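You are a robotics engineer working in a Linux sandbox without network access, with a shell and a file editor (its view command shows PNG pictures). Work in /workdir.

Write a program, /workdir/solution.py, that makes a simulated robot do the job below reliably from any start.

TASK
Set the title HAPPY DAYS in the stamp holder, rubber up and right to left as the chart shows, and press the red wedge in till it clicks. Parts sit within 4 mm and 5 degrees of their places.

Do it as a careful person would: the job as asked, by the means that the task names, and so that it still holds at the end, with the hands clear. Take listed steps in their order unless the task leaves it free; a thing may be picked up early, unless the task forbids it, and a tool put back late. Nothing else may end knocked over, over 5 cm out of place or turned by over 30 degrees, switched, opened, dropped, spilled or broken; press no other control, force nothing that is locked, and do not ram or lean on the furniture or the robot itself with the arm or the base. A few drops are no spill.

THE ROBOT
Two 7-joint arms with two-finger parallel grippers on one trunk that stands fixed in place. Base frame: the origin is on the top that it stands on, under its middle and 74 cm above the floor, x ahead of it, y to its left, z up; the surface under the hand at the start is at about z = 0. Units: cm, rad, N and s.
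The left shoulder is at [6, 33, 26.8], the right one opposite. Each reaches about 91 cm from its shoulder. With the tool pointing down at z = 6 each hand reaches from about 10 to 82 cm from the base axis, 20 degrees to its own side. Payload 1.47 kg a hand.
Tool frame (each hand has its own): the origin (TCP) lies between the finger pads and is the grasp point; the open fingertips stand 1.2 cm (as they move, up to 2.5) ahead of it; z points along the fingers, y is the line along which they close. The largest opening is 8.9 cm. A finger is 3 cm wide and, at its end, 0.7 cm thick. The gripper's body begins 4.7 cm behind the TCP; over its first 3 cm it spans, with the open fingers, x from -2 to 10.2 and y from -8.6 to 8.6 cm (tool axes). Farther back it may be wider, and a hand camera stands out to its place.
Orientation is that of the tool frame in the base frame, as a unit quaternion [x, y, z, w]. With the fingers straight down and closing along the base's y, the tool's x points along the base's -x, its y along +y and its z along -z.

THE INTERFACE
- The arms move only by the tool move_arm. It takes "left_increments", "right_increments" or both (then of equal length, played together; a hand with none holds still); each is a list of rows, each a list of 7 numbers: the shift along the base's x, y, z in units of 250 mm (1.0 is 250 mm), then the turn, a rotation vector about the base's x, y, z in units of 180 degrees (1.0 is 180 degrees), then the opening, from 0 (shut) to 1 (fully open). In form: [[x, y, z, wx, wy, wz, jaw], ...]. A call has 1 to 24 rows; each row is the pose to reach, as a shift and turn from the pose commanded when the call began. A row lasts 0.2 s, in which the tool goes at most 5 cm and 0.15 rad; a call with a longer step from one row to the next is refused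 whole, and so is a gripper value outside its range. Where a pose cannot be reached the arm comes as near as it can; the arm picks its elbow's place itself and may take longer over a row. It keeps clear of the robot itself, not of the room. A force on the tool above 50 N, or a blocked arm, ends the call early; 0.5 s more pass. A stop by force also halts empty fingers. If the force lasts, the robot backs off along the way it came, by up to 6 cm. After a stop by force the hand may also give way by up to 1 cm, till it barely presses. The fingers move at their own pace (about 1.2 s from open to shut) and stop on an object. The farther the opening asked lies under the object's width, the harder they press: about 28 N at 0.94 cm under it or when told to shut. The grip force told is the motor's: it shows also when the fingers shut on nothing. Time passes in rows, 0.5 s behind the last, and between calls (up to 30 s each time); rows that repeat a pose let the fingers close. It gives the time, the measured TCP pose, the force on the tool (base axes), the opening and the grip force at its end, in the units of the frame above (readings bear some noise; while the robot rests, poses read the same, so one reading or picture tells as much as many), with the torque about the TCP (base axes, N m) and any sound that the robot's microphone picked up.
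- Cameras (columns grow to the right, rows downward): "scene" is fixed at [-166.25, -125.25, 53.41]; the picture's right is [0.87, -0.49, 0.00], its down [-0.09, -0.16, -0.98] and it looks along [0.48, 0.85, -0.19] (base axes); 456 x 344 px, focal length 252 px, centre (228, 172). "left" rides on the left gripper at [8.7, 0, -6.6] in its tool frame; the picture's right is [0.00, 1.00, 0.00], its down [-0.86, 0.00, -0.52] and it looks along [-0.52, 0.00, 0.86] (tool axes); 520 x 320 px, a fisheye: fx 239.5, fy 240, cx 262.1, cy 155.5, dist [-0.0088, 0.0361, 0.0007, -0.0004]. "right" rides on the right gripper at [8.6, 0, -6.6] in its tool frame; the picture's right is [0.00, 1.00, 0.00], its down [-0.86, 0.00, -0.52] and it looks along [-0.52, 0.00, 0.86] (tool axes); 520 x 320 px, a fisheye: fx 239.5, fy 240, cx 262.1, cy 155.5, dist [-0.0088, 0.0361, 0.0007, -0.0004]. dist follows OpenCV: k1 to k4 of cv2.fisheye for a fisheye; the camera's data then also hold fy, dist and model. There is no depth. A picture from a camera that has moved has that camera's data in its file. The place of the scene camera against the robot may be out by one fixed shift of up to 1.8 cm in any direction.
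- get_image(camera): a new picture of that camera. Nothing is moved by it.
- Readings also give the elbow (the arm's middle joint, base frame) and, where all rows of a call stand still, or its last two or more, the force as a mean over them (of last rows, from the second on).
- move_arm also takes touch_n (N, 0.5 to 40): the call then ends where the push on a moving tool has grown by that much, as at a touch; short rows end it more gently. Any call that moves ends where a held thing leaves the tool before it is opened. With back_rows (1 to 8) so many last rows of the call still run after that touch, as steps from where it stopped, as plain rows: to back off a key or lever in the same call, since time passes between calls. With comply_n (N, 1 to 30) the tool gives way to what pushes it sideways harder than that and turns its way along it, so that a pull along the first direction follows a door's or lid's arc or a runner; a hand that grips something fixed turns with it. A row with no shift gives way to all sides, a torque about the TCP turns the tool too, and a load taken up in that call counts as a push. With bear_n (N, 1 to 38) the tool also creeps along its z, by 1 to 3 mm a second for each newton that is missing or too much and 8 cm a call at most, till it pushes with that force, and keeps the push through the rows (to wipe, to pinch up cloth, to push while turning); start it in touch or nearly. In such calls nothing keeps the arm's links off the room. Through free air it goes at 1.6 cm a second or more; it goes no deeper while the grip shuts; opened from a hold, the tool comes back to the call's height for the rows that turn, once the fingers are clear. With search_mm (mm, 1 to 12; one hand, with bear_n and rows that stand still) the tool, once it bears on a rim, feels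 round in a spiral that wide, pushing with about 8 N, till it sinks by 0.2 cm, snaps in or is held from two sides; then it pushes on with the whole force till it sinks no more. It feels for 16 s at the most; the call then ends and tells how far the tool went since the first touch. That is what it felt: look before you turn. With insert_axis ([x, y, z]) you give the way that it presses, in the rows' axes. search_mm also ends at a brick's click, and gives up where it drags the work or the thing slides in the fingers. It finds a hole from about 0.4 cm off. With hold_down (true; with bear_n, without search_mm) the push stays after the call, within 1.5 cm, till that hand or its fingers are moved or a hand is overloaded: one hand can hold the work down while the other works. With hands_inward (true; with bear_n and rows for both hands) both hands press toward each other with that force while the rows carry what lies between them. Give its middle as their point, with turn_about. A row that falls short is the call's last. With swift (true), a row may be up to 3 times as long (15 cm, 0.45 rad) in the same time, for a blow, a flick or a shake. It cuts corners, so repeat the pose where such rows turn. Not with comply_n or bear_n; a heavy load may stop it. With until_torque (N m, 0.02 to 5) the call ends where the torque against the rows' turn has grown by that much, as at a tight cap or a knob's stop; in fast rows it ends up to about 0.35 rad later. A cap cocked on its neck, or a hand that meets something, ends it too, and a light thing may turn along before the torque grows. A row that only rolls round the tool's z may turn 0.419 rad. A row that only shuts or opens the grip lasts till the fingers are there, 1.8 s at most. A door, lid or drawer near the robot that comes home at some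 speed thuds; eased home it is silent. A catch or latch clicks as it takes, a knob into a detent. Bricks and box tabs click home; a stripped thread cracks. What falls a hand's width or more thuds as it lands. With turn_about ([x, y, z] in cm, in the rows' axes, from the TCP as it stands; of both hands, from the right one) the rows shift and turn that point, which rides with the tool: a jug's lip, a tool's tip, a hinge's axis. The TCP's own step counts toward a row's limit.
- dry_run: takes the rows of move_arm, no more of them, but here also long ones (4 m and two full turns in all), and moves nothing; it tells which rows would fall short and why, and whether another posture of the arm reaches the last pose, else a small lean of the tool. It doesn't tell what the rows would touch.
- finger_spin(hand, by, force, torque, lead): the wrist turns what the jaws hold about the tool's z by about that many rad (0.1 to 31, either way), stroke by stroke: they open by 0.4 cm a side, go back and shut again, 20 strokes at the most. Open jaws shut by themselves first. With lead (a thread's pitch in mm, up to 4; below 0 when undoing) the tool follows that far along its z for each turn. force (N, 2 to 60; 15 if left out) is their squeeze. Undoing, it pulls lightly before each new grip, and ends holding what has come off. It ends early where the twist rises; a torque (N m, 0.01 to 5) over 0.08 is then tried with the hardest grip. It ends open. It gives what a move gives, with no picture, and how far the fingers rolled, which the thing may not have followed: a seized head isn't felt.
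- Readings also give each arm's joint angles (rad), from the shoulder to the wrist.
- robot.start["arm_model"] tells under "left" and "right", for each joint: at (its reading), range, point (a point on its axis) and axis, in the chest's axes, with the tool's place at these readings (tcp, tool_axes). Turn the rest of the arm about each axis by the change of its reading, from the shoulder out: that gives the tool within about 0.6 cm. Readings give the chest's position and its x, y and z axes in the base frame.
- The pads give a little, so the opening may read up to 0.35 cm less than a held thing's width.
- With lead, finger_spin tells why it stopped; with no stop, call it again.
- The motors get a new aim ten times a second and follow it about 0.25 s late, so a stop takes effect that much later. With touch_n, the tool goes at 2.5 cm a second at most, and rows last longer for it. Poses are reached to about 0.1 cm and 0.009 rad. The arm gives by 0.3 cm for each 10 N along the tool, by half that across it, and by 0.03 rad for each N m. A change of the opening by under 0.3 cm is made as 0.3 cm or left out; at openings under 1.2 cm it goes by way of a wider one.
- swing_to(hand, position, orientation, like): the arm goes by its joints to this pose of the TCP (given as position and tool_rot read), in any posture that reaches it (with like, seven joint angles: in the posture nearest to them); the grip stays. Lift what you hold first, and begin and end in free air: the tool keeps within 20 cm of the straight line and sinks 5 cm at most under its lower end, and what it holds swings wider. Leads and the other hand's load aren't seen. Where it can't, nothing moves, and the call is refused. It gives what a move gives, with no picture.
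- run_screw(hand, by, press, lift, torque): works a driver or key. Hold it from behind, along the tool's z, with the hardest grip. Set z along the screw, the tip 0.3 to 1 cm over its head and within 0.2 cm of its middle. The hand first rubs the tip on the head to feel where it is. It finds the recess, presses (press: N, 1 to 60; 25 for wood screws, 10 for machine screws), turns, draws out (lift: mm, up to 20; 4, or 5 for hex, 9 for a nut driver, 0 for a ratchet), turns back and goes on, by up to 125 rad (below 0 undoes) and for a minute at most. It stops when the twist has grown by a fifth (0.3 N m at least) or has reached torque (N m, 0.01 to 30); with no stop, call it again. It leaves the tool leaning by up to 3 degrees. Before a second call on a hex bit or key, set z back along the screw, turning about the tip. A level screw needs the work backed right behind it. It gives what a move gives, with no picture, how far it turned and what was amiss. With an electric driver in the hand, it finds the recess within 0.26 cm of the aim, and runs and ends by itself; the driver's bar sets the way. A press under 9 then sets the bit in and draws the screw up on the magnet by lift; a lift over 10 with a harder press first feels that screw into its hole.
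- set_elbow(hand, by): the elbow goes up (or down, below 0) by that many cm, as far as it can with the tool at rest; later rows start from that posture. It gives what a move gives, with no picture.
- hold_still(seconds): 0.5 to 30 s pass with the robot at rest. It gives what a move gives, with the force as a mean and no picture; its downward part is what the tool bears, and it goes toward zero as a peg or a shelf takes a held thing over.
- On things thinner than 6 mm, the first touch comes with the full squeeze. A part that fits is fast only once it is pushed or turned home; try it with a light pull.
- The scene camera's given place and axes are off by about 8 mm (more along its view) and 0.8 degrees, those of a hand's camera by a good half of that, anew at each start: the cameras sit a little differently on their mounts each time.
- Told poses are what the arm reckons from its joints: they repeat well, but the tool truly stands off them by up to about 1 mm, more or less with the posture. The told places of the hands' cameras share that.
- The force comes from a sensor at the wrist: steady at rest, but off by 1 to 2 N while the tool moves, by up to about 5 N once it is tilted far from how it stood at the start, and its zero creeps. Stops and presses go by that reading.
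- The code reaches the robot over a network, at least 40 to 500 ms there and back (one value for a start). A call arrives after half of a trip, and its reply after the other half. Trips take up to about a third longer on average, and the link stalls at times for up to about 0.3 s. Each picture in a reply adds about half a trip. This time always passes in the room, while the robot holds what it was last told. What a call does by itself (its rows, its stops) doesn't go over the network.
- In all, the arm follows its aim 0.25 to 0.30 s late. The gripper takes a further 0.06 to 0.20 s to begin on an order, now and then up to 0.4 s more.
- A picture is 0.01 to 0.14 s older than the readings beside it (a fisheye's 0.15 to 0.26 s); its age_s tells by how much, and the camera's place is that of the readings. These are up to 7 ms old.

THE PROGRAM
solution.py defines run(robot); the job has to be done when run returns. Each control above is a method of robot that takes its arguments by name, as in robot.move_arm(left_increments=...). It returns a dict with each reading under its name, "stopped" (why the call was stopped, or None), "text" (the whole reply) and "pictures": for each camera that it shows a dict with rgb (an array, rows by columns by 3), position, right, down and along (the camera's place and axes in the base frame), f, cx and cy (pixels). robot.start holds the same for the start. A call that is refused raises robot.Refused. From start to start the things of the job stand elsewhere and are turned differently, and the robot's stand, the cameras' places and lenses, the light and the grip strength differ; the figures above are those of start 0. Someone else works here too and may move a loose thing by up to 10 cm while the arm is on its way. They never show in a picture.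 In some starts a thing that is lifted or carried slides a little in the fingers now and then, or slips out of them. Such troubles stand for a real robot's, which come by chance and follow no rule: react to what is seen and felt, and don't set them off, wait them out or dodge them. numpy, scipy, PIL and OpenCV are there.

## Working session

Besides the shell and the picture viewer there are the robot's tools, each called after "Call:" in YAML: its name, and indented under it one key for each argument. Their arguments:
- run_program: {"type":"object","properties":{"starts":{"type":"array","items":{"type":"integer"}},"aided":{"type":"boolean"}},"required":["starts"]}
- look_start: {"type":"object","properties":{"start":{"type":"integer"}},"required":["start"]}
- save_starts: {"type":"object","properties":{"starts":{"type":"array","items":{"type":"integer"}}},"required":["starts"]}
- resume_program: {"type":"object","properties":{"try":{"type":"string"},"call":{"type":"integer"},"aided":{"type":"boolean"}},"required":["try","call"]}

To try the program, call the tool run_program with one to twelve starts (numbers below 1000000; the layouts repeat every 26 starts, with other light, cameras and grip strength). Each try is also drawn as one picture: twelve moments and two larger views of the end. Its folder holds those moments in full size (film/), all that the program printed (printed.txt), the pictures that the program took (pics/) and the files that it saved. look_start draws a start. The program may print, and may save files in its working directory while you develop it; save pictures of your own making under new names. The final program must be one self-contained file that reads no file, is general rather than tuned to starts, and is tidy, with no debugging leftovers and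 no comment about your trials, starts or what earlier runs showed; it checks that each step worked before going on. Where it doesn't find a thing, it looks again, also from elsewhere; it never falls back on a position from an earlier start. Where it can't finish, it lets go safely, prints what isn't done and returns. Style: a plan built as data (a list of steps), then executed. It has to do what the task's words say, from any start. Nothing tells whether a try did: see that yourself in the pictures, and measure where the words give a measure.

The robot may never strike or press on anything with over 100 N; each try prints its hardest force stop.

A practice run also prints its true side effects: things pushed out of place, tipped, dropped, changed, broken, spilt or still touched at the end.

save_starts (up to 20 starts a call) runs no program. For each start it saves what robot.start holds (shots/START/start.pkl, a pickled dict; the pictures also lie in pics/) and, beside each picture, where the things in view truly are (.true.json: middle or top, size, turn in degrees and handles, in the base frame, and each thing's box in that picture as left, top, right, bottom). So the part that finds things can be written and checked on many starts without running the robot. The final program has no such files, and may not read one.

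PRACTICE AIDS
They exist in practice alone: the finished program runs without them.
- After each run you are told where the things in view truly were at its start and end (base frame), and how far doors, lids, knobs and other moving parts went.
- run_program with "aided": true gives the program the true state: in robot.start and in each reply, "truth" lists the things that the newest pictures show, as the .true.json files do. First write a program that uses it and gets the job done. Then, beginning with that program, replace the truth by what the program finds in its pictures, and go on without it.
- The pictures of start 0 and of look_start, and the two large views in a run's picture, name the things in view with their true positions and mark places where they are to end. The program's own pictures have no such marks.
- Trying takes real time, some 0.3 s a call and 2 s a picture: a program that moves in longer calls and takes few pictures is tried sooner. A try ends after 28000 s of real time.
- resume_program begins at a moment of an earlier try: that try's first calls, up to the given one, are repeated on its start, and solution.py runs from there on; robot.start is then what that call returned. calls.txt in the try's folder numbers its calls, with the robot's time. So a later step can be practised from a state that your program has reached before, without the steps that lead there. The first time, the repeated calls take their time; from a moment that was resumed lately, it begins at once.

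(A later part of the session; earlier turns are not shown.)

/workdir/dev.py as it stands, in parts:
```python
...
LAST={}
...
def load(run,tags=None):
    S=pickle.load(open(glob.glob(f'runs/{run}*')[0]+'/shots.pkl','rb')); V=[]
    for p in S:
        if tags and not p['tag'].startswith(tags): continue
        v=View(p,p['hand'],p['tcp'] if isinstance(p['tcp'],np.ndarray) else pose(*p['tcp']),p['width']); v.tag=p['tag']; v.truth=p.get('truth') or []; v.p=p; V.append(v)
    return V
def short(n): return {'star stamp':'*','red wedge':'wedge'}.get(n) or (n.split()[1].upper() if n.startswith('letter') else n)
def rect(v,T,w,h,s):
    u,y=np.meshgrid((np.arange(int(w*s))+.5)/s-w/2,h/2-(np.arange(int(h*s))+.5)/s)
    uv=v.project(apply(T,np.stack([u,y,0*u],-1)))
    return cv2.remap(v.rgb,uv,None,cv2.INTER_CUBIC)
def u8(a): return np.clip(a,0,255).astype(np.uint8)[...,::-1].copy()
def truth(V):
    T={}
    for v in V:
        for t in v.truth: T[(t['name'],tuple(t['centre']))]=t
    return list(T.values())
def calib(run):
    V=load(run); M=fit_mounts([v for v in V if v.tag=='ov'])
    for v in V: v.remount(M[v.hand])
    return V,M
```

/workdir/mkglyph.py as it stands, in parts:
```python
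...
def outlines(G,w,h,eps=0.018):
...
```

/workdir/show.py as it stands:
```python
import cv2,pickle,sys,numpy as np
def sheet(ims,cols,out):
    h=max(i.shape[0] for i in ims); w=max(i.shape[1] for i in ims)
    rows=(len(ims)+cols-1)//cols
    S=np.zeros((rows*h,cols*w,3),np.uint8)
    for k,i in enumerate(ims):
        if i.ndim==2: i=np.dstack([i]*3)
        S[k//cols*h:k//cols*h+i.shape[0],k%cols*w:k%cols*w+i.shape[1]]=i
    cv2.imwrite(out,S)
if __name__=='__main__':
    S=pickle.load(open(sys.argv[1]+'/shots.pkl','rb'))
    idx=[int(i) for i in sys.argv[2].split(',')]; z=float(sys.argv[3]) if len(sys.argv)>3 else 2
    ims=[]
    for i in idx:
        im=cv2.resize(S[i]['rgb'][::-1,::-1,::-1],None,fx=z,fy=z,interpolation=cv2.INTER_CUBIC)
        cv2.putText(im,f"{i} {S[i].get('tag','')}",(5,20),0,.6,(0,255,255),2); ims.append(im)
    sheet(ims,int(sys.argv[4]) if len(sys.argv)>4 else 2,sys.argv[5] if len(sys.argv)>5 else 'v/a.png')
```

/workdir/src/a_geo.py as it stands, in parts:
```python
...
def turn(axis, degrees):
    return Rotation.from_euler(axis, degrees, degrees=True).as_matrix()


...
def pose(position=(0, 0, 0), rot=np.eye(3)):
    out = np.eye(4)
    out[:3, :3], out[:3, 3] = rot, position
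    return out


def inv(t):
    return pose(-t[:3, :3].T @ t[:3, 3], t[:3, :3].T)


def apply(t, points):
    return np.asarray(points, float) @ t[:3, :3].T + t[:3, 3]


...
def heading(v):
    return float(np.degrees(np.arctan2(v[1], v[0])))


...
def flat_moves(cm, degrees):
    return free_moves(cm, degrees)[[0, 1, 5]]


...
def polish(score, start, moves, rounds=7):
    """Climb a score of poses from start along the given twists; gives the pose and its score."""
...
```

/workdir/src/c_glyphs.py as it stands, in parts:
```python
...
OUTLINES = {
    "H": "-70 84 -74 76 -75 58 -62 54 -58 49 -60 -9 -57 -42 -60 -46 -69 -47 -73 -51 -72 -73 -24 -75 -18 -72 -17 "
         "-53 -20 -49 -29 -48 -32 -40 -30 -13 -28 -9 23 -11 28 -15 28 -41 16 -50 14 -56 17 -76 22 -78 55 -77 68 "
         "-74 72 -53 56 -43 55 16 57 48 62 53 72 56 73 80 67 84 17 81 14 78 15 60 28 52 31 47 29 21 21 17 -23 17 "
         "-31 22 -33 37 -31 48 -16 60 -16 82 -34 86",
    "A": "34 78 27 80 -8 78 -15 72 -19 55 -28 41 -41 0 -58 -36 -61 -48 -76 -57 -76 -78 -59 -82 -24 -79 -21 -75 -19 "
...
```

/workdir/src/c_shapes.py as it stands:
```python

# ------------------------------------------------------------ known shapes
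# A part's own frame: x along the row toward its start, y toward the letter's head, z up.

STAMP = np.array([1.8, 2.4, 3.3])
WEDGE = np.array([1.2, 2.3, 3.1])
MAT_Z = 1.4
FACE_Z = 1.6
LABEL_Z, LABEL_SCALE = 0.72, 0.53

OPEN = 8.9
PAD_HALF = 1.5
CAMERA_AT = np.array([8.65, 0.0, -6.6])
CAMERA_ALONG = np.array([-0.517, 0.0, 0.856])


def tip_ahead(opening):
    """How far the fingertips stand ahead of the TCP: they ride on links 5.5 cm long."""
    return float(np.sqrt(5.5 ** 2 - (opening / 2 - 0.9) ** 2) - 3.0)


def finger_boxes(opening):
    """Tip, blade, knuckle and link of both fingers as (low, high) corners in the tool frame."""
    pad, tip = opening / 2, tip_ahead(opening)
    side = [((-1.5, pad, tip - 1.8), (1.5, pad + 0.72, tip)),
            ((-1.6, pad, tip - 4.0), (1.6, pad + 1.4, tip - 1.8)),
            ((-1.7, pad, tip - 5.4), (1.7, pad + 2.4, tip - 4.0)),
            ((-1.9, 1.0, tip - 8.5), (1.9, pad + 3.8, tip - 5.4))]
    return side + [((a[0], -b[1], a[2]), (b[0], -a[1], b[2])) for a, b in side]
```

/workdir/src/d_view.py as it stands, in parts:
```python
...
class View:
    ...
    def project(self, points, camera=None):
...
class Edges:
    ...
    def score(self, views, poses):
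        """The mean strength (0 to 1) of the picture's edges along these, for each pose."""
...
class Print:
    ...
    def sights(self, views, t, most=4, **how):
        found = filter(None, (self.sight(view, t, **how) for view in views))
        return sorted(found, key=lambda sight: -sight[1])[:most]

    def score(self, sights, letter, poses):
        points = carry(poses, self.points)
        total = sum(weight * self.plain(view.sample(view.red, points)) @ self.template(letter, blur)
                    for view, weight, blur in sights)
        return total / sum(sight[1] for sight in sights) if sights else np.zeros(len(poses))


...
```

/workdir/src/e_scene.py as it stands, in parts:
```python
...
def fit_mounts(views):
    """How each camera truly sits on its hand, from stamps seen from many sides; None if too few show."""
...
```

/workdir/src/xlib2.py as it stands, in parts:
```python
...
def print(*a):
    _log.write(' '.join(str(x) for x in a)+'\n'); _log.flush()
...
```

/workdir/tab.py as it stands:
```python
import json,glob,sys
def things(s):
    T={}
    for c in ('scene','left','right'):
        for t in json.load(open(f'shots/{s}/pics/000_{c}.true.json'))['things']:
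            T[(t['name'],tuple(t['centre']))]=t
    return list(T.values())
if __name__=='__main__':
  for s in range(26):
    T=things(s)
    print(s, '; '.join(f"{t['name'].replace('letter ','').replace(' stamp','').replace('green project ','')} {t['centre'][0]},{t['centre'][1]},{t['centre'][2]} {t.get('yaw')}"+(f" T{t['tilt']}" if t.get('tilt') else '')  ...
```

```bash
cd /workdir && python3 show.py runs/013_start7 0,1,2,3,4,5,6,7,8,9,10,11 1 3 && python3 tab.py | cut -c1-260
```

```text
0 h 32.5,9.5,3.0 -86.0; a 20.8,-24.0,3.0 82.0; p 21.4,-3.2,3.0 -83.0; p 32.5,-33.5,3.0 -83.0; y 22.1,-43.2,3.0 146.0; star 36.5,-1.6,3.0 5.0; d 33.1,-26.8,3.0 -110.0; a 28.8,9.1,3.0 171.0; y 33.4,17.2,3.0 -172.0; s 17.8,-37.2,1.6 -110.0; red wedge 40.0,14.5,3.
1 h 33.8,24.5,3.0 134.0; a 24.8,-10.2,3.0 8.0; p 15.8,22.2,1.6 116.0; p 32.5,-18.5,3.0 -83.0; y 28.6,-30.1,3.0 141.0; star 41.5,24.0,3.0 77.0; d 36.3,-11.9,3.0 58.0; a 27.3,24.8,3.0 -18.0; y 35.0,33.3,3.0 -69.0; s 18.4,-16.8,1.6 161.0; red wedge 45.1,27.2,3.0 
2 h 32.5,14.5,3.0 -86.0; a 22.0,-11.4,3.0 37.0; p 24.3,5.7,3.0 -112.0; p 32.5,-28.5,3.0 -83.0; y 18.7,-33.7,1.6 -59.0; star 46.5,11.6,3.0 7.0; d 32.5,-23.0,3.0 -96.0; a 20.6,12.2,3.0 89.0; y 34.0,19.3,3.0 24.0; s 22.6,-28.9,3.0 120.0; red wedge 45.1,24.0,3.0 1
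3 h 32.5,24.5,3.0 -86.0; a 20.7,-8.1,3.0 -128.0; p 17.9,15.8,1.6 23.0; p 32.5,-18.5,3.0 -83.0; y 23.8,-29.3,3.0 -15.0; star 39.5,22.0,3.0 -86.0; d 32.5,-13.0,3.0 -96.0; a 18.7,21.1,1.6 131.0; y 32.5,30.0,3.0 -83.0; s 17.4,-17.2,1.6 -79.0; red wedge 34.1,37.1,3
4 h 32.5,24.5,3.0 -86.0; a 23.5,-12.6,3.0 22.0; p 22.8,14.0,3.0 -62.0; p 32.5,-18.5,3.0 -83.0; y 17.2,-29.1,0.9 115.0 T90; star 44.9,22.0,3.0 42.0; d 35.1,-13.5,3.0 -69.0; a 28.2,25.4,3.0 30.0; y 35.2,32.5,3.0 48.0; s 19.0,-20.4,1.6 -28.0; red wedge 46.1,28.0,
5 h 32.5,24.5,3.0 -86.0; a 28.4,-15.8,3.0 58.0; p 25.7,12.0,3.0 73.0; p 32.5,-18.5,3.0 -83.0; y 16.8,-24.5,1.6 147.0; star 42.5,24.3,3.0 -32.0; d 32.3,-11.2,3.0 164.0; a 16.5,28.6,0.9 -2.0 T90; y 32.5,30.0,3.0 -83.0; s 22.6,-19.8,3.0 -176.0; red wedge 34.2,38.
6 h 34.3,14.1,3.0 41.0; a 16.3,-23.5,1.6 11.0; p 24.1,8.1,3.0 45.0; p 32.5,-28.5,3.0 -83.0; y 16.0,-29.5,0.9 168.0 T90; star 45.8,11.5,3.0 -94.0; d 33.0,-24.2,3.0 -85.0; a 25.5,14.5,3.0 -90.0; y 35.6,19.2,3.0 31.0; s 25.0,-27.0,3.0 80.0; red wedge 45.1,25.2,3.
7 h 34.1,13.0,3.0 -6.0; a 24.0,-22.0,3.0 29.0; p 15.8,10.7,0.9 59.0 T90; p 32.5,-28.5,3.0 -83.0; y 23.7,-35.7,3.0 164.0; star 39.9,10.2,3.0 15.0; d 36.9,-21.0,3.0 31.0; a 20.8,16.3,3.0 -45.0; y 33.7,24.4,3.0 -43.0; s 17.9,-31.9,1.2 100.0 T90; red wedge 43.7,25
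8 h 32.5,9.5,3.0 -86.0; a 18.3,-22.7,1.6 -178.0; p 28.3,2.0,3.0 42.0; p 32.5,-33.5,3.0 -83.0; y 25.4,-41.3,3.0 -137.0; star 35.1,-3.4,3.0 -154.0; d 32.5,-28.0,3.0 -96.0; a 28.7,9.4,3.0 -5.0; y 33.5,18.8,3.0 81.0; s 21.7,-29.6,3.0 143.0; red wedge 38.7,11.6,3.0
9 h 32.5,24.5,3.0 -86.0; a 17.3,-18.7,1.2 109.0 T90; p 22.3,16.4,3.0 -126.0; p 32.5,-18.5,3.0 -83.0; y 19.3,-29.7,1.6 -178.0; star 36.7,15.7,3.0 -118.0; d 34.7,-12.6,3.0 179.0; a 28.6,23.3,3.0 -177.0; y 33.3,34.7,3.0 -146.0; s 23.2,-21.4,3.0 -166.0; red wedge 
10 h 27.5,19.5,3.0 -86.0; a 12.7,-13.8,1.6 -140.0; p 17.3,13.5,3.0 149.0; p 27.5,-23.5,3.0 -83.0; y 20.6,-35.0,3.0 110.0; star 38.7,17.6,3.0 -14.0; d 28.4,-19.6,3.0 71.0; a 23.3,19.1,3.0 12.0; y 27.6,27.7,3.0 158.0; s 11.5,-22.2,0.9 60.0 T90; red wedge 34.0,28
11 h 32.5,24.5,3.0 -86.0; a 22.2,-2.0,3.0 54.0; p 16.0,12.3,1.6 -140.0; p 32.5,-18.5,3.0 -83.0; y 17.0,-20.7,1.6 86.0; star 40.6,21.1,3.0 -124.0; d 32.5,-13.0,3.0 -96.0; a 17.7,24.5,1.6 47.0; y 32.5,30.0,3.0 -83.0; s 22.5,-18.3,3.0 -171.0; red wedge 36.5,26.5,
12 h 32.5,29.5,3.0 -86.0; a 22.6,-9.4,3.0 -31.0; p 18.2,23.7,1.6 -126.0; p 32.5,-13.5,3.0 -83.0; y 15.8,-19.6,1.6 36.0; star 40.0,22.1,3.0 -20.0; d 32.5,-8.0,3.0 -96.0; a 18.2,32.6,1.6 106.0; y 34.5,38.4,3.0 -149.0; s 26.1,-16.7,3.0 -81.0; red wedge 45.0,35.0,
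13 h 32.5,19.5,3.0 -86.0; a 17.4,-18.3,1.6 -165.0; p 23.4,18.0,3.0 92.0; p 32.8,-21.6,3.0 -66.0; y 17.0,-25.8,0.9 -85.0 T90; star 38.6,11.9,3.0 30.0; d 32.5,-18.0,3.0 -96.0; a 18.6,20.6,1.6 -146.0; y 32.5,25.0,3.0 -83.0; s 23.4,-19.8,3.0 -49.0; red wedge 35.8,
14 h 34.6,13.9,3.0 -70.0; a 20.7,-25.8,3.0 134.0; p 25.4,6.1,3.0 -179.0; p 32.5,-28.5,3.0 -83.0; y 21.7,-36.2,3.0 -86.0; star 40.7,6.0,3.0 -123.0; d 36.2,-19.3,3.0 135.0; a 19.1,17.1,1.6 83.0; y 36.6,26.0,3.0 2.0; s 22.5,-30.3,3.0 -165.0; red wedge 40.1,23.4,3
15 h 32.5,29.5,3.0 -86.0; a 17.1,2.3,1.2 -61.0 T90; p 22.2,13.7,3.0 -51.0; p 35.2,-11.4,3.0 65.0; y 17.4,-15.8,1.6 -86.0; star 41.9,24.8,3.0 14.0; d 36.4,0.1,3.0 66.0; a 17.7,26.8,1.6 130.0; y 32.5,35.0,3.0 -83.0; s 25.5,-13.5,3.0 -93.0; red wedge 40.0,34.5,3.
16 h 32.5,14.5,3.0 -86.0; a 25.1,-18.7,3.0 126.0; p 21.1,7.8,3.0 -150.0; p 32.5,-28.5,3.0 -83.0; y 16.8,-29.0,0.9 170.0 T90; star 41.4,14.4,3.0 87.0; d 35.8,-15.4,3.0 -119.0; a 17.7,16.2,1.6 -164.0; y 34.5,24.8,3.0 142.0; s 24.8,-25.9,3.0 -116.0; red wedge 43.
17 h 27.5,19.5,3.0 -86.0; a 12.6,-11.0,1.6 -137.0; p 18.8,4.6,3.0 168.0; p 27.5,-23.5,3.0 -83.0; y 20.3,-32.2,3.0 -118.0; star 33.2,9.3,3.0 -55.0; d 29.7,-16.2,3.0 60.0; a 13.0,16.7,1.6 105.0; y 28.7,25.2,3.0 90.0; s 15.8,-22.9,3.0 -5.0; red wedge 33.7,19.8,2.
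18 h 32.5,9.5,3.0 -86.0; a 25.8,-16.1,3.0 -86.0; p 19.0,6.3,1.6 109.0; p 32.5,-34.9,3.0 -26.0; y 21.5,-37.3,3.0 63.0; star 41.7,2.8,3.0 161.0; d 36.0,-22.9,3.0 -158.0; a 26.7,11.1,3.0 166.0; y 37.1,22.0,3.0 -101.0; s 26.2,-28.4,3.0 -157.0; red wedge 44.3,14.6,
19 h 32.5,19.5,3.0 -86.0; a 19.2,-14.2,1.6 174.0; p 18.9,6.2,1.6 -52.0; p 33.2,-22.9,3.0 -74.0; y 21.2,-27.2,3.0 -11.0; star 41.0,18.4,3.0 -48.0; d 35.9,-15.1,3.0 -134.0; a 16.9,22.8,1.6 1.0; y 32.5,25.0,3.0 -83.0; s 27.8,-21.8,3.0 -99.0; red wedge 40.0,24.5,3
20 h 32.5,19.5,3.0 -86.0; a 25.4,-16.1,3.0 -51.0; p 15.8,15.1,1.6 -42.0; p 32.5,-23.5,3.0 -83.0; y 17.9,-26.2,1.6 -169.0; star 40.4,13.4,3.0 77.0; d 32.5,-18.0,3.0 -96.0; a 17.3,20.1,1.6 128.0; y 32.5,25.0,3.0 -83.0; s 27.2,-20.5,3.0 5.0; red wedge 35.5,29.1,3
21 h 32.5,14.5,3.0 -86.0; a 25.2,-15.1,3.0 153.0; p 16.6,10.7,1.2 113.0 T90; p 32.5,-28.5,3.0 -83.0; y 23.6,-33.2,3.0 -19.0; star 39.5,12.0,3.0 -86.0; d 32.5,-23.0,3.0 -96.0; a 16.7,14.3,0.9 -20.0 T90; y 32.5,20.0,3.0 -83.0; s 21.0,-27.6,3.0 39.0; red wedge 34
22 h 27.5,24.5,3.0 -86.0; a 19.3,-5.1,3.0 -82.0; p 16.0,13.0,3.0 -71.0; p 29.3,-17.4,3.0 -29.0; y 20.5,-24.0,3.0 -93.0; star 31.4,20.0,3.0 -142.0; d 27.5,-13.0,3.0 -96.0; a 15.7,21.3,3.0 105.0; y 29.5,31.7,3.0 106.0; s 11.7,-20.2,1.2 -87.0 T90; red wedge 39.1,
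23 h 34.4,24.1,3.0 -82.0; p 25.3,20.3,3.0 -120.0; p 32.5,-18.5,3.0 -83.0; y 18.8,-24.8,1.6 -17.0; star 38.2,19.6,3.0 94.0; d 32.5,-13.0,3.0 -96.0; y 35.3,36.2,3.0 169.0; s 17.9,-17.8,1.6 63.0; red wedge 44.3,26.5,3.0 -161.0; stamp chart 48.5,3.0,7.8 -90.0; wed
24 h 32.5,29.5,3.0 -86.0; a 22.1,-5.4,3.0 143.0; p 22.6,23.2,3.0 17.0; p 32.5,-13.5,3.0 -83.0; y 28.6,-20.5,3.0 92.0; star 39.5,27.0,3.0 -86.0; d 35.3,-1.5,3.0 -2.0; a 18.2,27.2,1.6 68.0; y 35.2,36.9,3.0 127.0; s 21.1,-15.5,3.0 87.0; red wedge 40.5,40.2,3.0 32
25 h 32.5,24.5,3.0 -86.0; a 15.7,-13.6,1.6 129.0; p 28.6,19.0,3.0 161.0; p 32.5,-18.5,3.0 -83.0; y 23.3,-28.1,3.0 179.0; star 45.0,25.0,3.0 91.0; d 32.5,-13.0,3.0 -96.0; a 18.9,25.4,1.6 87.0; y 37.1,35.4,3.0 171.0; s 18.8,-17.9,1.6 21.0; red wedge 41.2,26.6,3.
```

View /workdir/v/a.png

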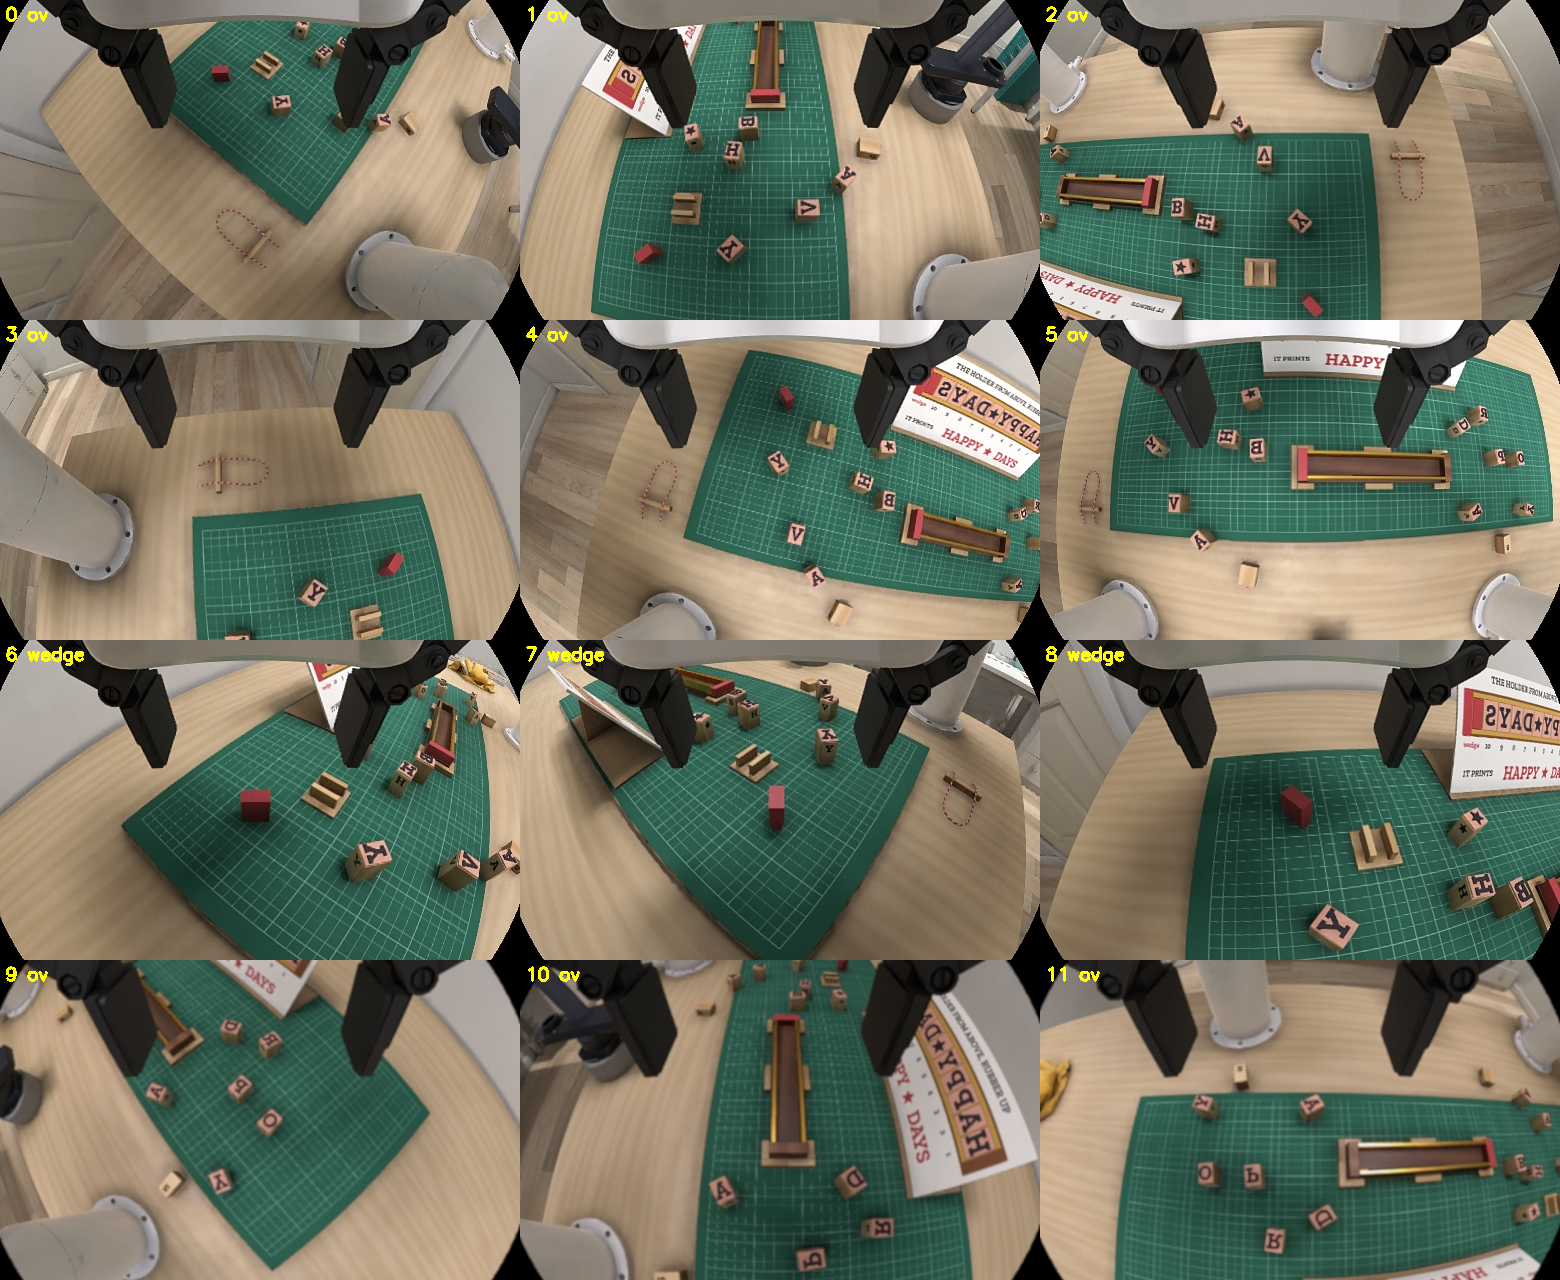

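```bash
cd /workdir && python3 - <<'E'
s=open('dev.py').read()
s=s.replace('''def calib(run):
    V=load(run); M=fit_mounts([v for v in V if v.tag=='ov'])
''','''def calib(run,fresh=False):
    V=load(run); f=f'cache/{run}.pkl'
    if os.path.exists(f) and not fresh: M=pickle.load(open(f,'rb'))
    else:
        M=fit_mounts([v for v in V if v.tag=='ov']); pickle.dump(M,open(f,'wb'))
''')
s=s.replace("glob.glob(f'runs/{run}*')[0]","f'runs/{run}'")
s+='''RUNS=['013_start%d'%k for k in (2,4,5,6,7,9,10,13,15,16,22,25)]
'''
open('dev.py','w').write(s)
E
mkdir -p cache; cat > t4.py <<'E'
from dev import *
for r in RUNS+['010_start70','009_start44','006_start0']:
    t0=time.time()
    try: V,M=calib(r,True)
    except Exception as e: print(r,'fail',e); continue
    T=[t for t in truth(V) if 'stamp' in t['name'] and 'chart' not in t['name'] and 'holder' not in t['name']]
    at=LAST['x'][12:].reshape(-1,3); E=[]
    for tr,p in zip(LAST['tracks'],at):
        c=[t for t in T if short(t['name'])==tr[0][1]]
        if c:
            t=min(c,key=lambda t:np.linalg.norm(p[:2]-t['centre'][:2])); E.append(p[:2]-t['centre'][:2])
    E=np.array(E)
    print(r,''.join(tr[0][1] for tr in LAST['tracks']),len(E),'max',np.abs(E).max(0),'mean',E.mean(0),'res',np.median(np.abs(LAST['res'])).round(2),'t %.1f'%(time.time()-t0))
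print([t for t in truth(V) if 'wedge' in t['name'] or 'chart' in t['name'] or 'holder' in t['name']])
V,M=calib('013_start7'); print([t for t in truth(V) if t['centre'][2]<1.3])
E
python3 t4.py
```

```text
013_start2 AYRSPADBOYVPH 13 max [0.05 0.13] mean [0.01 0.05] res 0.26 t 1.7
013_start4 *AOVPHBAYPSD 12 max [0.12 0.09] mean [-0.03  0.03] res 0.29 t 1.7
013_start5 *YYVPSHBAPORD 13 max [0.06 0.06] mean [-0.01  0.04] res 0.18 t 1.6
013_start6 ASPRDBPYAVOH* 13 max [ 2.75 31.69] mean [ 0.23 -2.43] res 0.22 t 1.7
013_start7 AYABYVRPHDO 11 max [0.08 0.07] mean [-0.06  0.02] res 0.16 t 1.5
013_start9 YS*AVPBYHRPOD 13 max [0.11 0.16] mean [0.04 0.05] res 0.31 t 1.6
013_start10 A*YARPVPYODBH 13 max [0.1  0.15] mean [-0.02  0.09] res 0.26 t 1.6
013_start13 AAPSYROV*DBHP 13 max [0.1  0.07] mean [-0.07 -0.01] res 0.24 t 1.7
013_start15 A*YPYBHPSVROD 13 max [0.17 0.09] mean [-0.06  0.01] res 0.18 t 1.6
013_start16 APPYS*ARBVOHD 13 max [0.07 0.07] mean [-0.05  0.03] res 0.23 t 1.8
013_start22 *APHVBYYAPORD 13 max [0.08 0.07] mean [-0.03  0.03] res 0.27 t 1.9
013_start25 AAVY*HYSBOPRPD 14 max [0.08 0.05] mean [0.01 0.02] res 0.16 t 2.0
010_start70 *PYVASBAHPD 11 max [0.11 0.08] mean [ 0.03 -0.02] res 0.2 t 1.5
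009_start44 *PYDYVHAABPS* 13 max [40.63  2.67] mean [-3.13 -0.2 ] res 0.15 t 1.7
006_start0 Y*PBVAADHP 10 max [0.1  0.09] mean [0.01 0.04] res 0.25 t 1.3
[{'name': 'red wedge', 'centre': [40.0, 14.5, 3.4], 'size': [1.2, 2.3, 3.1], 'yaw': -90.0, 'tilt': 0, 'foot_top_z': [1.8, 4.9]}, {'name': 'wedge stand', 'centre': [40.0, 14.5, 2.3], 'size': [4.0, 3.6, 1.8], 'yaw': -90.0, 'tilt': 0, 'foot_top_z': [1.4, 3.2]}, {'name': 'stamp holder', 'centre': [30.5, -12.0, 2.7], 'size': [21.9, 4.1, 2.6], 'yaw': -90.0, 'tilt': 0, 'foot_top_z': [1.4, 4.0]}, {'name': 'stamp chart', 'centre': [48.5, -12.0, 7.8], 'size': [32.0, 8.4, 12.7], 'yaw': -90.0, 'tilt': 0, 'foot_top_z': [1.4, 14.1]}]
[{'name': 'letter p stamp', 'centre': [15.8, 10.7, 0.9], 'size': [1.8, 2.4, 3.3], 'yaw': 59.0, 'tilt': 90, 'foot_top_z': [0.0, 1.8]}, {'name': 'letter s stamp', 'centre': [17.9, -31.9, 1.2], 'size': [1.8, 2.4, 3.3], 'yaw': 100.0, 'tilt': 90, 'foot_top_z': [0.0, 2.4]}, {'name': 'red twine', 'centre': [26.2, 41.2, 0.5], 'corners': [[21.1, 42.9, 0.1], [21.1, 39.5, 0.1], [30.2, 39.9, 0.1], [30.2, 42.5, 0.1]], 'top_z': 1.1}, {'name': 'green project board', 'centre': [37.0, -7.0, 1.2], 'size': [84.0, 33.0, 2.3], 'yaw': -90.0, 'tilt': 0, 'foot_top_z': [0.0, 2.3]}]
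```

```bash
cd /workdir && cat mkglyph.py; python3 - <<'E'
import pickle
M=pickle.load(open('cache/010_start70.pkl','rb'))
for r in ('011_start70','012_start70'): pickle.dump(M,open(f'cache/{r}.pkl','wb'))
E
cat > t5.py <<'E'
from dev import *
S=40
acc={}; lab={}
bias={}
for r in RUNS+['010_start70','009_start44','006_start0','011_start70','012_start70']:
    V,M=calib(r)
    for v in V:
        if v.tag.split()[0] not in ('ov','hover','wedge') and r!='006_start0': continue
        for t in v.truth:
            L=short(t['name'])
            if L not in OUTLINES or t.get('tilt',0)>1 or t['centre'][2]>3.2: continue
            c=np.array(t['centre']); c[2]=3.05 if c[2]>2.5 else 1.65
            T=pose(c,turn('z',t['yaw']))
            s=RUBBER.sights([v],T,slant=.6)
            if not s or s[0][1]<60: continue
            T2,val=polish(lambda p:RUBBER.score(s,L,p),T,flat_moves(.06,3))
            if val<.8: continue
            d=inv(T)@T2; bias.setdefault(L,[]).append([d[0,3],d[1,3],heading(d[:3,0]),val])
            w=s[0][1]**2*(val-.75)
            acc.setdefault(L,[]).append((w,rect(v,T2@RUBBER.frame,2.4,3,S)))
            s=LABEL.sights([v],T2,slant=.35)
            if s: lab.setdefault(L,[]).append((s[0][1]**2,rect(v,T2@pose((0,-1.2,0),turn('x',90)),2.4,4,S)))
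ims=[];im2=[]
for L in OUTLINES:
    b=np.array(bias[L]); print(L,len(b),np.median(b,0),b.std(0),len(lab.get(L,[])))
    ims.append(u8(sum(w*i/i.mean() for w,i in acc[L])/sum(w for w,i in acc[L])*120))
    im2.append(u8(sum(w*i/i.mean() for w,i in lab[L])/sum(w for w,i in lab[L])*120))
sheet([cv2.resize(i,None,fx=1.4,fy=1.4) for i in ims+im2],11,'v/a.png')
pickle.dump((acc,lab,bias),open('cache/glyphs.pkl','wb'))
E
python3 t5.py
```

```text
import cv2,numpy as np,textwrap
def outlines(G,w,h,eps=0.018):
    # G: letter -> ink map (1=ink), image rows = -y, cols = x
    out={}
    for k in 'HAPY*DSBORV':
        g=cv2.resize(G[k].astype(np.float32),(int(w*200),int(h*200)),interpolation=cv2.INTER_CUBIC)
        m=(g>.5).astype(np.uint8)
        yy,xx=np.indices(m.shape); m[(abs((xx+.5)/200-w/2)>.77)|(abs((yy+.5)/200-h/2)>.95)]=0
        cs,_=cv2.findContours(m,cv2.RETR_LIST,cv2.CHAIN_APPROX_NONE); L=[]
        for c in sorted(cs,key=cv2.contourArea,reverse=True):
            if cv2.contourArea(c)<600: continue
            a=cv2.approxPolyDP(c,eps*200,True)[:,0]
            L.append(' '.join(f'{round(((x+.5)/200-w/2)*100)} {round((h/2-(y+.5)/200)*100)}' for x,y in a))
        out[k]=' / '.join(L)
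    s='\n# The inked outlines of the rubber faces as x y pairs in 0.1 mm; "/" begins a hole.\nOUTLINES = {\n'
    for k,v in out.items():
        ls=textwrap.wrap(v,104)
        s+=f'    "{k}": '+'\n         '.join('"'+l+(' "' if i<len(ls)-1 else '"') for i,l in enumerate(ls))+',\n'
    open('src/c_glyphs.py','w').write(s+'}\n\n')
if __name__=='__main__':
    import pickle
    from ex1 import *
    G=pickle.load(open('g0.pkl','rb'))
    p=pickle.load(open('runs/012_start70/shots.pkl','rb'))[15]
    best=None
    for dx in np.arange(-1,1,.04):
      for dy in np.arange(-1,1,.04):
        a=rect(p,pose([30.5+dx,-6.5+dy,5.81],turn('z',-90)),1.8,2.4,40)[...,0]; c=np.corrcoef(a[6:-6,6:-6].ravel(),G['V'][6:-6,6:-6,0].ravel())[0,1]
        if best is None or c>best[0]: best=c,dx,dy
    print(best); G['S']=rect(p,pose([30.5+best[1],-4.7+best[2],5.81],turn('z',-90)),1.8,2.4,40)
    I={}
    for k,g in G.items():
        r=g[...,0].astype(float); lo,hi=np.percentile(r[6:-6,6:-6],[8,80]); I[k]=(hi-r)/(hi-lo)
    outlines(I,1.8,2.4)
H 74 [-0.   -0.03  0.71  0.94] [0.06 0.07 0.33 0.03] 2
A 92 [0.01 0.02 0.43 0.96] [0.07 0.06 0.61 0.01] 10
P 94 [-0.06 -0.01  0.48  0.96] [0.05 0.06 0.54 0.02] 4
Y 116 [ 0.03 -0.01 -0.11  0.96] [0.06 0.07 0.6  0.02] 13
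* 39 [-0.03  0.04  0.46  0.97] [0.09 0.07 0.43 0.01] 5
D 48 [-0.04 -0.02  0.22  0.94] [0.05 0.07 0.49 0.02] 1
S 38 [ 0.04 -0.02 -0.19  0.95] [0.06 0.06 0.54 0.02] 1
B 63 [-0.02 -0.03  0.41  0.95] [0.06 0.07 0.53 0.02] 2
O 50 [-0.06 -0.01 -0.19  0.95] [0.05 0.06 0.54 0.02] 0Traceback (most recent call last):
  File "/workdir/t5.py", line 27, in <module>
    im2.append(u8(sum(w*i/i.mean() for w,i in lab[L])/sum(w for w,i in lab[L])*120))
                                              ~~~^^^
KeyError: 'O'
```

View /workdir/v/a.png

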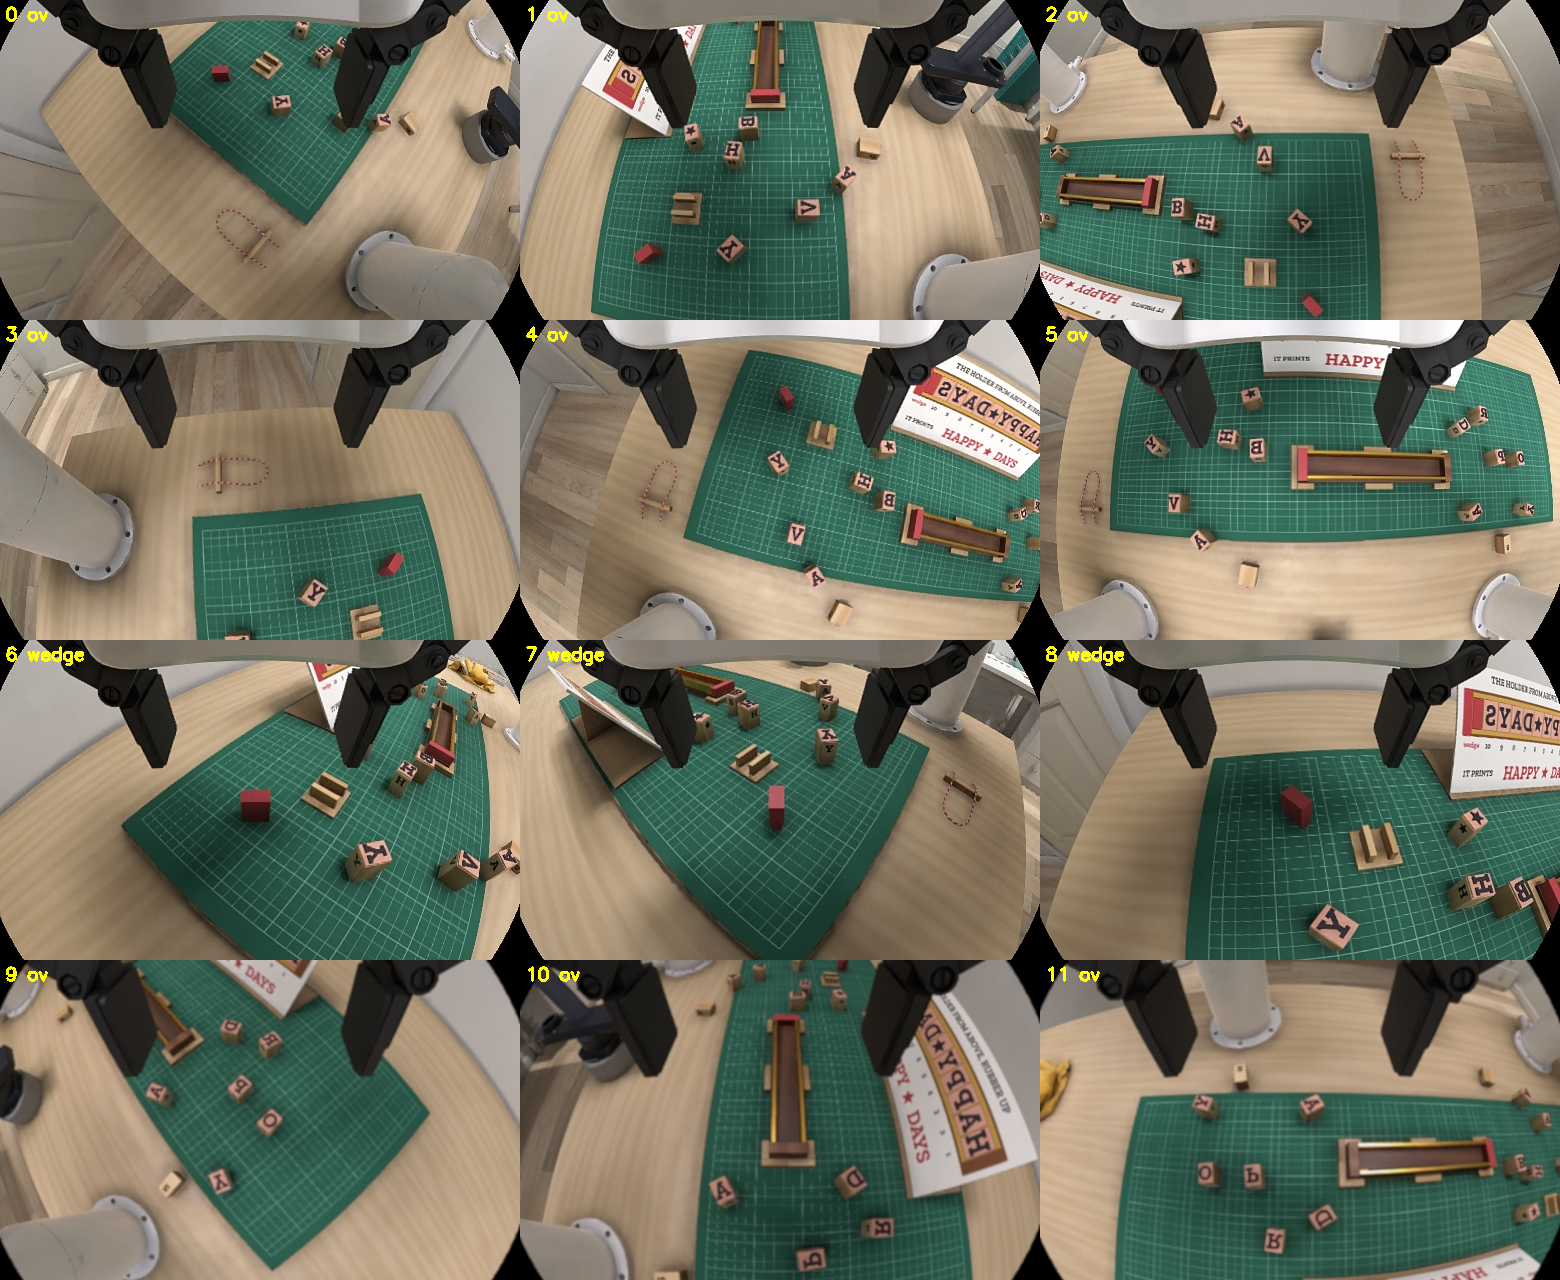

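```bash
cd /workdir && sed -i 's/^    im2.append/    if L in lab: im2.append/; s/slant=.35/slant=.25/' t5.py && rm v/a.png && python3 t5.py | tail -2
```

```text
R 40 [-0.05 -0.    0.76  0.96] [0.06 0.07 0.41 0.01] 17
V 77 [ 0.01 -0.03  0.37  0.96] [0.07 0.06 0.53 0.02] 1
```

View /workdir/v/a.png

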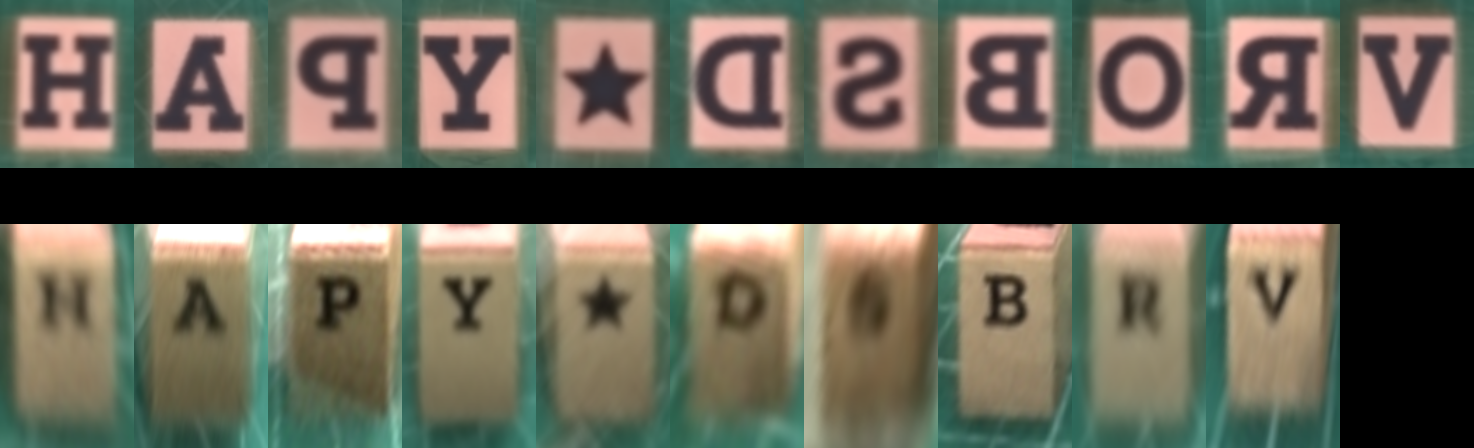

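```bash
cd /workdir && cp src/c_glyphs.py cache/c_glyphs_v1.py && cat > t6.py <<'E'
from dev import *
import mkglyph
acc,lab,bias=pickle.load(open('cache/glyphs.pkl','rb')); G={}
for L in OUTLINES:
    a=(sum(w*i/i.mean() for w,i in acc[L])/sum(w for w,i in acc[L]))[...,0]
    b=np.median(bias[L],0)
    # resample in the true frame: p_fit = inv(d) p_true
    u,y=np.meshgrid((np.arange(72)+.5)/40-.9,1.2-(np.arange(96)+.5)/40)
    p=apply(inv(pose((b[0],b[1],0),turn('z',b[2]))),np.stack([u,y,0*u],-1))
    r=ndimage.map_coordinates(a,[(1.5-p[...,1])*40-.5,(p[...,0]+1.2)*40-.5],order=3)
    lo,hi=np.percentile(r[6:-6,6:-6],[8,80]); G[L]=(hi-r)/(hi-lo)
mkglyph.outlines(G,1.8,2.4,eps=.022)
E
python3 t6.py; wc src/c_glyphs.py; sed -i 's/LABEL_Z, LABEL_SCALE = 0.72, 0.53/LABEL_Z, LABEL_SCALE = 0.58, 0.54/' src/c_shapes.py; python3 t5.py
cat > t7.py <<'E'
from dev import *
V=load('004_start0'); print([(i,v.tag,v.hand,v.eye.round(0).tolist()) for i,v in enumerate(V)])
V=load('012_start70'); print([(i,v.tag[:14],v.hand[0]) for i,v in enumerate(V)])
V=load('010_start70'); print([(i,v.tag[:14],v.hand[0]) for i,v in enumerate(V)])
V=load('006_start0'); print([(i,v.tag[:14],v.hand[0]) for i,v in enumerate(V)])
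E
python3 t7.py
```

```text
  35  812 3046 src/c_glyphs.py
H 74 [-0.01 -0.   -0.02  0.96] [0.06 0.07 0.32 0.02] 3
A 92 [ 0.    0.   -0.05  0.97] [0.07 0.06 0.61 0.01] 18
P 94 [-0.   -0.01  0.33  0.97] [0.05 0.06 0.54 0.01] 4
Y 116 [ 0.01 -0.    0.06  0.97] [0.06 0.07 0.49 0.02] 16
* 39 [-0.    0.01  0.07  0.97] [0.09 0.07 0.43 0.01] 6
D 48 [-0.   -0.    0.09  0.96] [0.05 0.07 0.54 0.02] 2
S 38 [ 0.01 -0.   -0.48  0.96] [0.06 0.06 0.45 0.02] 2
B 63 [-0.01 -0.   -0.09  0.96] [0.06 0.07 0.49 0.01] 3
O 50 [-0.01  0.    0.07  0.96] [0.05 0.06 0.49 0.02] 0
R 40 [-0.    0.    0.26  0.96] [0.06 0.07 0.28 0.01] 17
V 77 [-0.    0.   -0.    0.97] [0.07 0.06 0.54 0.02] 1
[(0, 'ov', 'right', [25.0, -30.0, 32.0]), (1, 'ov', 'right', [25.0, -12.0, 32.0]), (2, 'holder', 'right', [29.0, -12.0, 19.0]), (3, 'holder', 'right', [27.0, -21.0, 16.0]), (4, 'holder', 'right', [27.0, -3.0, 16.0]), (5, 'holder', 'right', [30.0, -9.0, 14.0]), (6, 'holder', 'right', [31.0, -15.0, 12.0]), (7, 'ov', 'left', [25.0, 10.0, 32.0]), (8, 'wedge', 'left', [33.0, 15.0, 15.0]), (9, 'wedge', 'left', [26.0, 14.0, 12.0]), (10, 'wedge', 'left', [35.0, 23.0, 22.0]), (11, 'holder', 'left', [30.0, 6.0, 16.0]), (12, 'holder', 'left', [31.0, -4.0, 15.0])]
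[(0, 'ov', 'l'), (1, 'ov', 'l'), (2, 'hover letter v', 'r'), (3, 'grip letter v ', 'r'), (4, 'over letter v ', 'r'), (5, 'in letter v st', 'r'), (6, 'after letter v', 'r'), (7, 'hover letter s', 'l'), (8, 'grip letter s ', 'l'), (9, 'over letter s ', 'l'), (10, 'in letter s st', 'l'), (11, 'after letter s', 'l'), (12, 'hover red wedg', 'l'), (13, 'grip red wedge', 'l'), (14, 'over red wedge', 'l'), (15, 'in red wedge', 'l'), (16, 'after red wedg', 'l'), (17, 'press', 'l'), (18, 'pr', 'l'), (19, 'pr', 'l'), (20, 'pr', 'l'), (21, 'pr', 'l'), (22, 'pr', 'l'), (23, 'end', 'l'), (24, 'end', 'l'), (25, 'end', 'l')]
[(0, 'ov', 'l'), (1, 'ov', 'l'), (2, 'ov', 'l'), (3, 'ov', 'l'), (4, 'ov', 'l'), (5, 'ov', 'r'), (6, 'ov', 'r'), (7, 'ov', 'r'), (8, 'ov', 'r'), (9, 'ov', 'r'), (10, 'hover letter h', 'r'), (11, 'grip letter h ', 'r'), (12, 'over letter h ', 'r'), (13, 'in letter h st', 'r'), (14, 'after letter h', 'r'), (15, 'hover letter a', 'l'), (16, 'grip letter a ', 'l'), (17, 'over letter a ', 'l'), (18, 'in letter a st', 'l'), (19, 'after letter a', 'l'), (20, 'hover letter p', 'r'), (21, 'grip letter p ', 'r'), (22, 'over letter p ', 'r'), (23, 'in letter p st', 'r'), (24, 'after letter p', 'r'), (25, 'hover letter p', 'r'), (26, 'grip letter p ', 'r'), (27, 'over letter p ', 'r'), (28, 'in letter p st', 'r'), (29, 'after letter p', 'r')]
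[(0, 'ov', 'l'), (1, 'ov', 'l'), (2, 'ov', 'l'), (3, 'ov', 'l'), (4, 'ov', 'l'), (5, 'ov', 'r'), (6, 'ov', 'r'), (7, 'ov', 'r'), (8, 'ov', 'r'), (9, 'ov', 'r'), (10, 'letter o stamp', 'r'), (11, 'letter p stamp', 'r'), (12, 'letter r stamp', 'r'), (13, 'letter d stamp', 'r'), (14, 'star stamp', 'r'), (15, 'letter b stamp', 'r'), (16, 'letter a stamp', 'r'), (17, 'letter h stamp', 'r'), (18, 'letter v stamp', 'r'), (19, 'letter y stamp', 'r'), (20, 'w', 'r'), (21, 'w', 'r'), (22, 'w', 'r'), (23, 'w', 'r'), (24, 'hover letter h', 'r'), (25, 'grip letter h ', 'r'), (26, 'over letter h ', 'r'), (27, 'in letter h st', 'r'), (28, 'after letter h', 'r')]
```

```bash
cd /workdir && cp cache/006_start0.pkl cache/004_start0.pkl && cat >> dev.py <<'E'
def gridded(a,w,h,s,every=1):
    a=u8(a)
    for k in range(-int(w/2),int(w/2)+1,every):
        x=int((k+w/2)*s); cv2.line(a,(x,0),(x,8),(0,255,255),1); cv2.putText(a,str(k),(x-6,20),0,.35,(0,255,255),1)
    for k in range(-int(h/2),int(h/2)+1,every):
        y=int((h/2-k)*s); cv2.line(a,(0,y),(8,y),(0,255,255),1); cv2.putText(a,str(k),(10,y+4),0,.35,(0,255,255),1)
    return a
def draw(v,items,z=2,box=None,gain=1):
    """items: (pose, lines or points, colour); picture turned upright"""
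    im=cv2.resize(u8(v.rgb*gain),None,fx=z,fy=z,interpolation=cv2.INTER_CUBIC)
    for T,lines,col in items:
        if isinstance(lines,np.ndarray) and lines.ndim==2:
            for p in (v.project(apply(T,lines))+.5)*z-.5: cv2.circle(im,(int(round(p[0])),int(round(p[1]))),1,col,-1)
        else:
            for l in lines:
                p=(v.project(apply(T,np.linspace(l[0],l[1],12)))+.5)*z-.5
                cv2.polylines(im,[np.round(p*16).astype(np.int32)],False,col,1,cv2.LINE_AA,4)
    if box is not None:
        c=(v.project(np.array([box[0]],float))[0]+.5)*z
        im=cv2.getRectSubPix(im,(box[1],box[2]),(float(round(c[0])),float(round(c[1]))))
    return im[::-1,::-1].copy()
E
cat > t7.py <<'E'
from dev import *
V,M=calib('004_start0')
H=lambda z:pose((30.5,-12,z),turn('z',-90))
ims=[gridded(rect(V[i],H(z),26,7.5,55),26,7.5,55) for i,z in ((2,4.0),(2,2.3))]
sheet(ims,1,'v/a.png')
sheet([draw(V[i],[],1.5) for i in (3,4,5,6)],2,'v/b.png')
E
python3 t7.py
```

```text
(no output)
```

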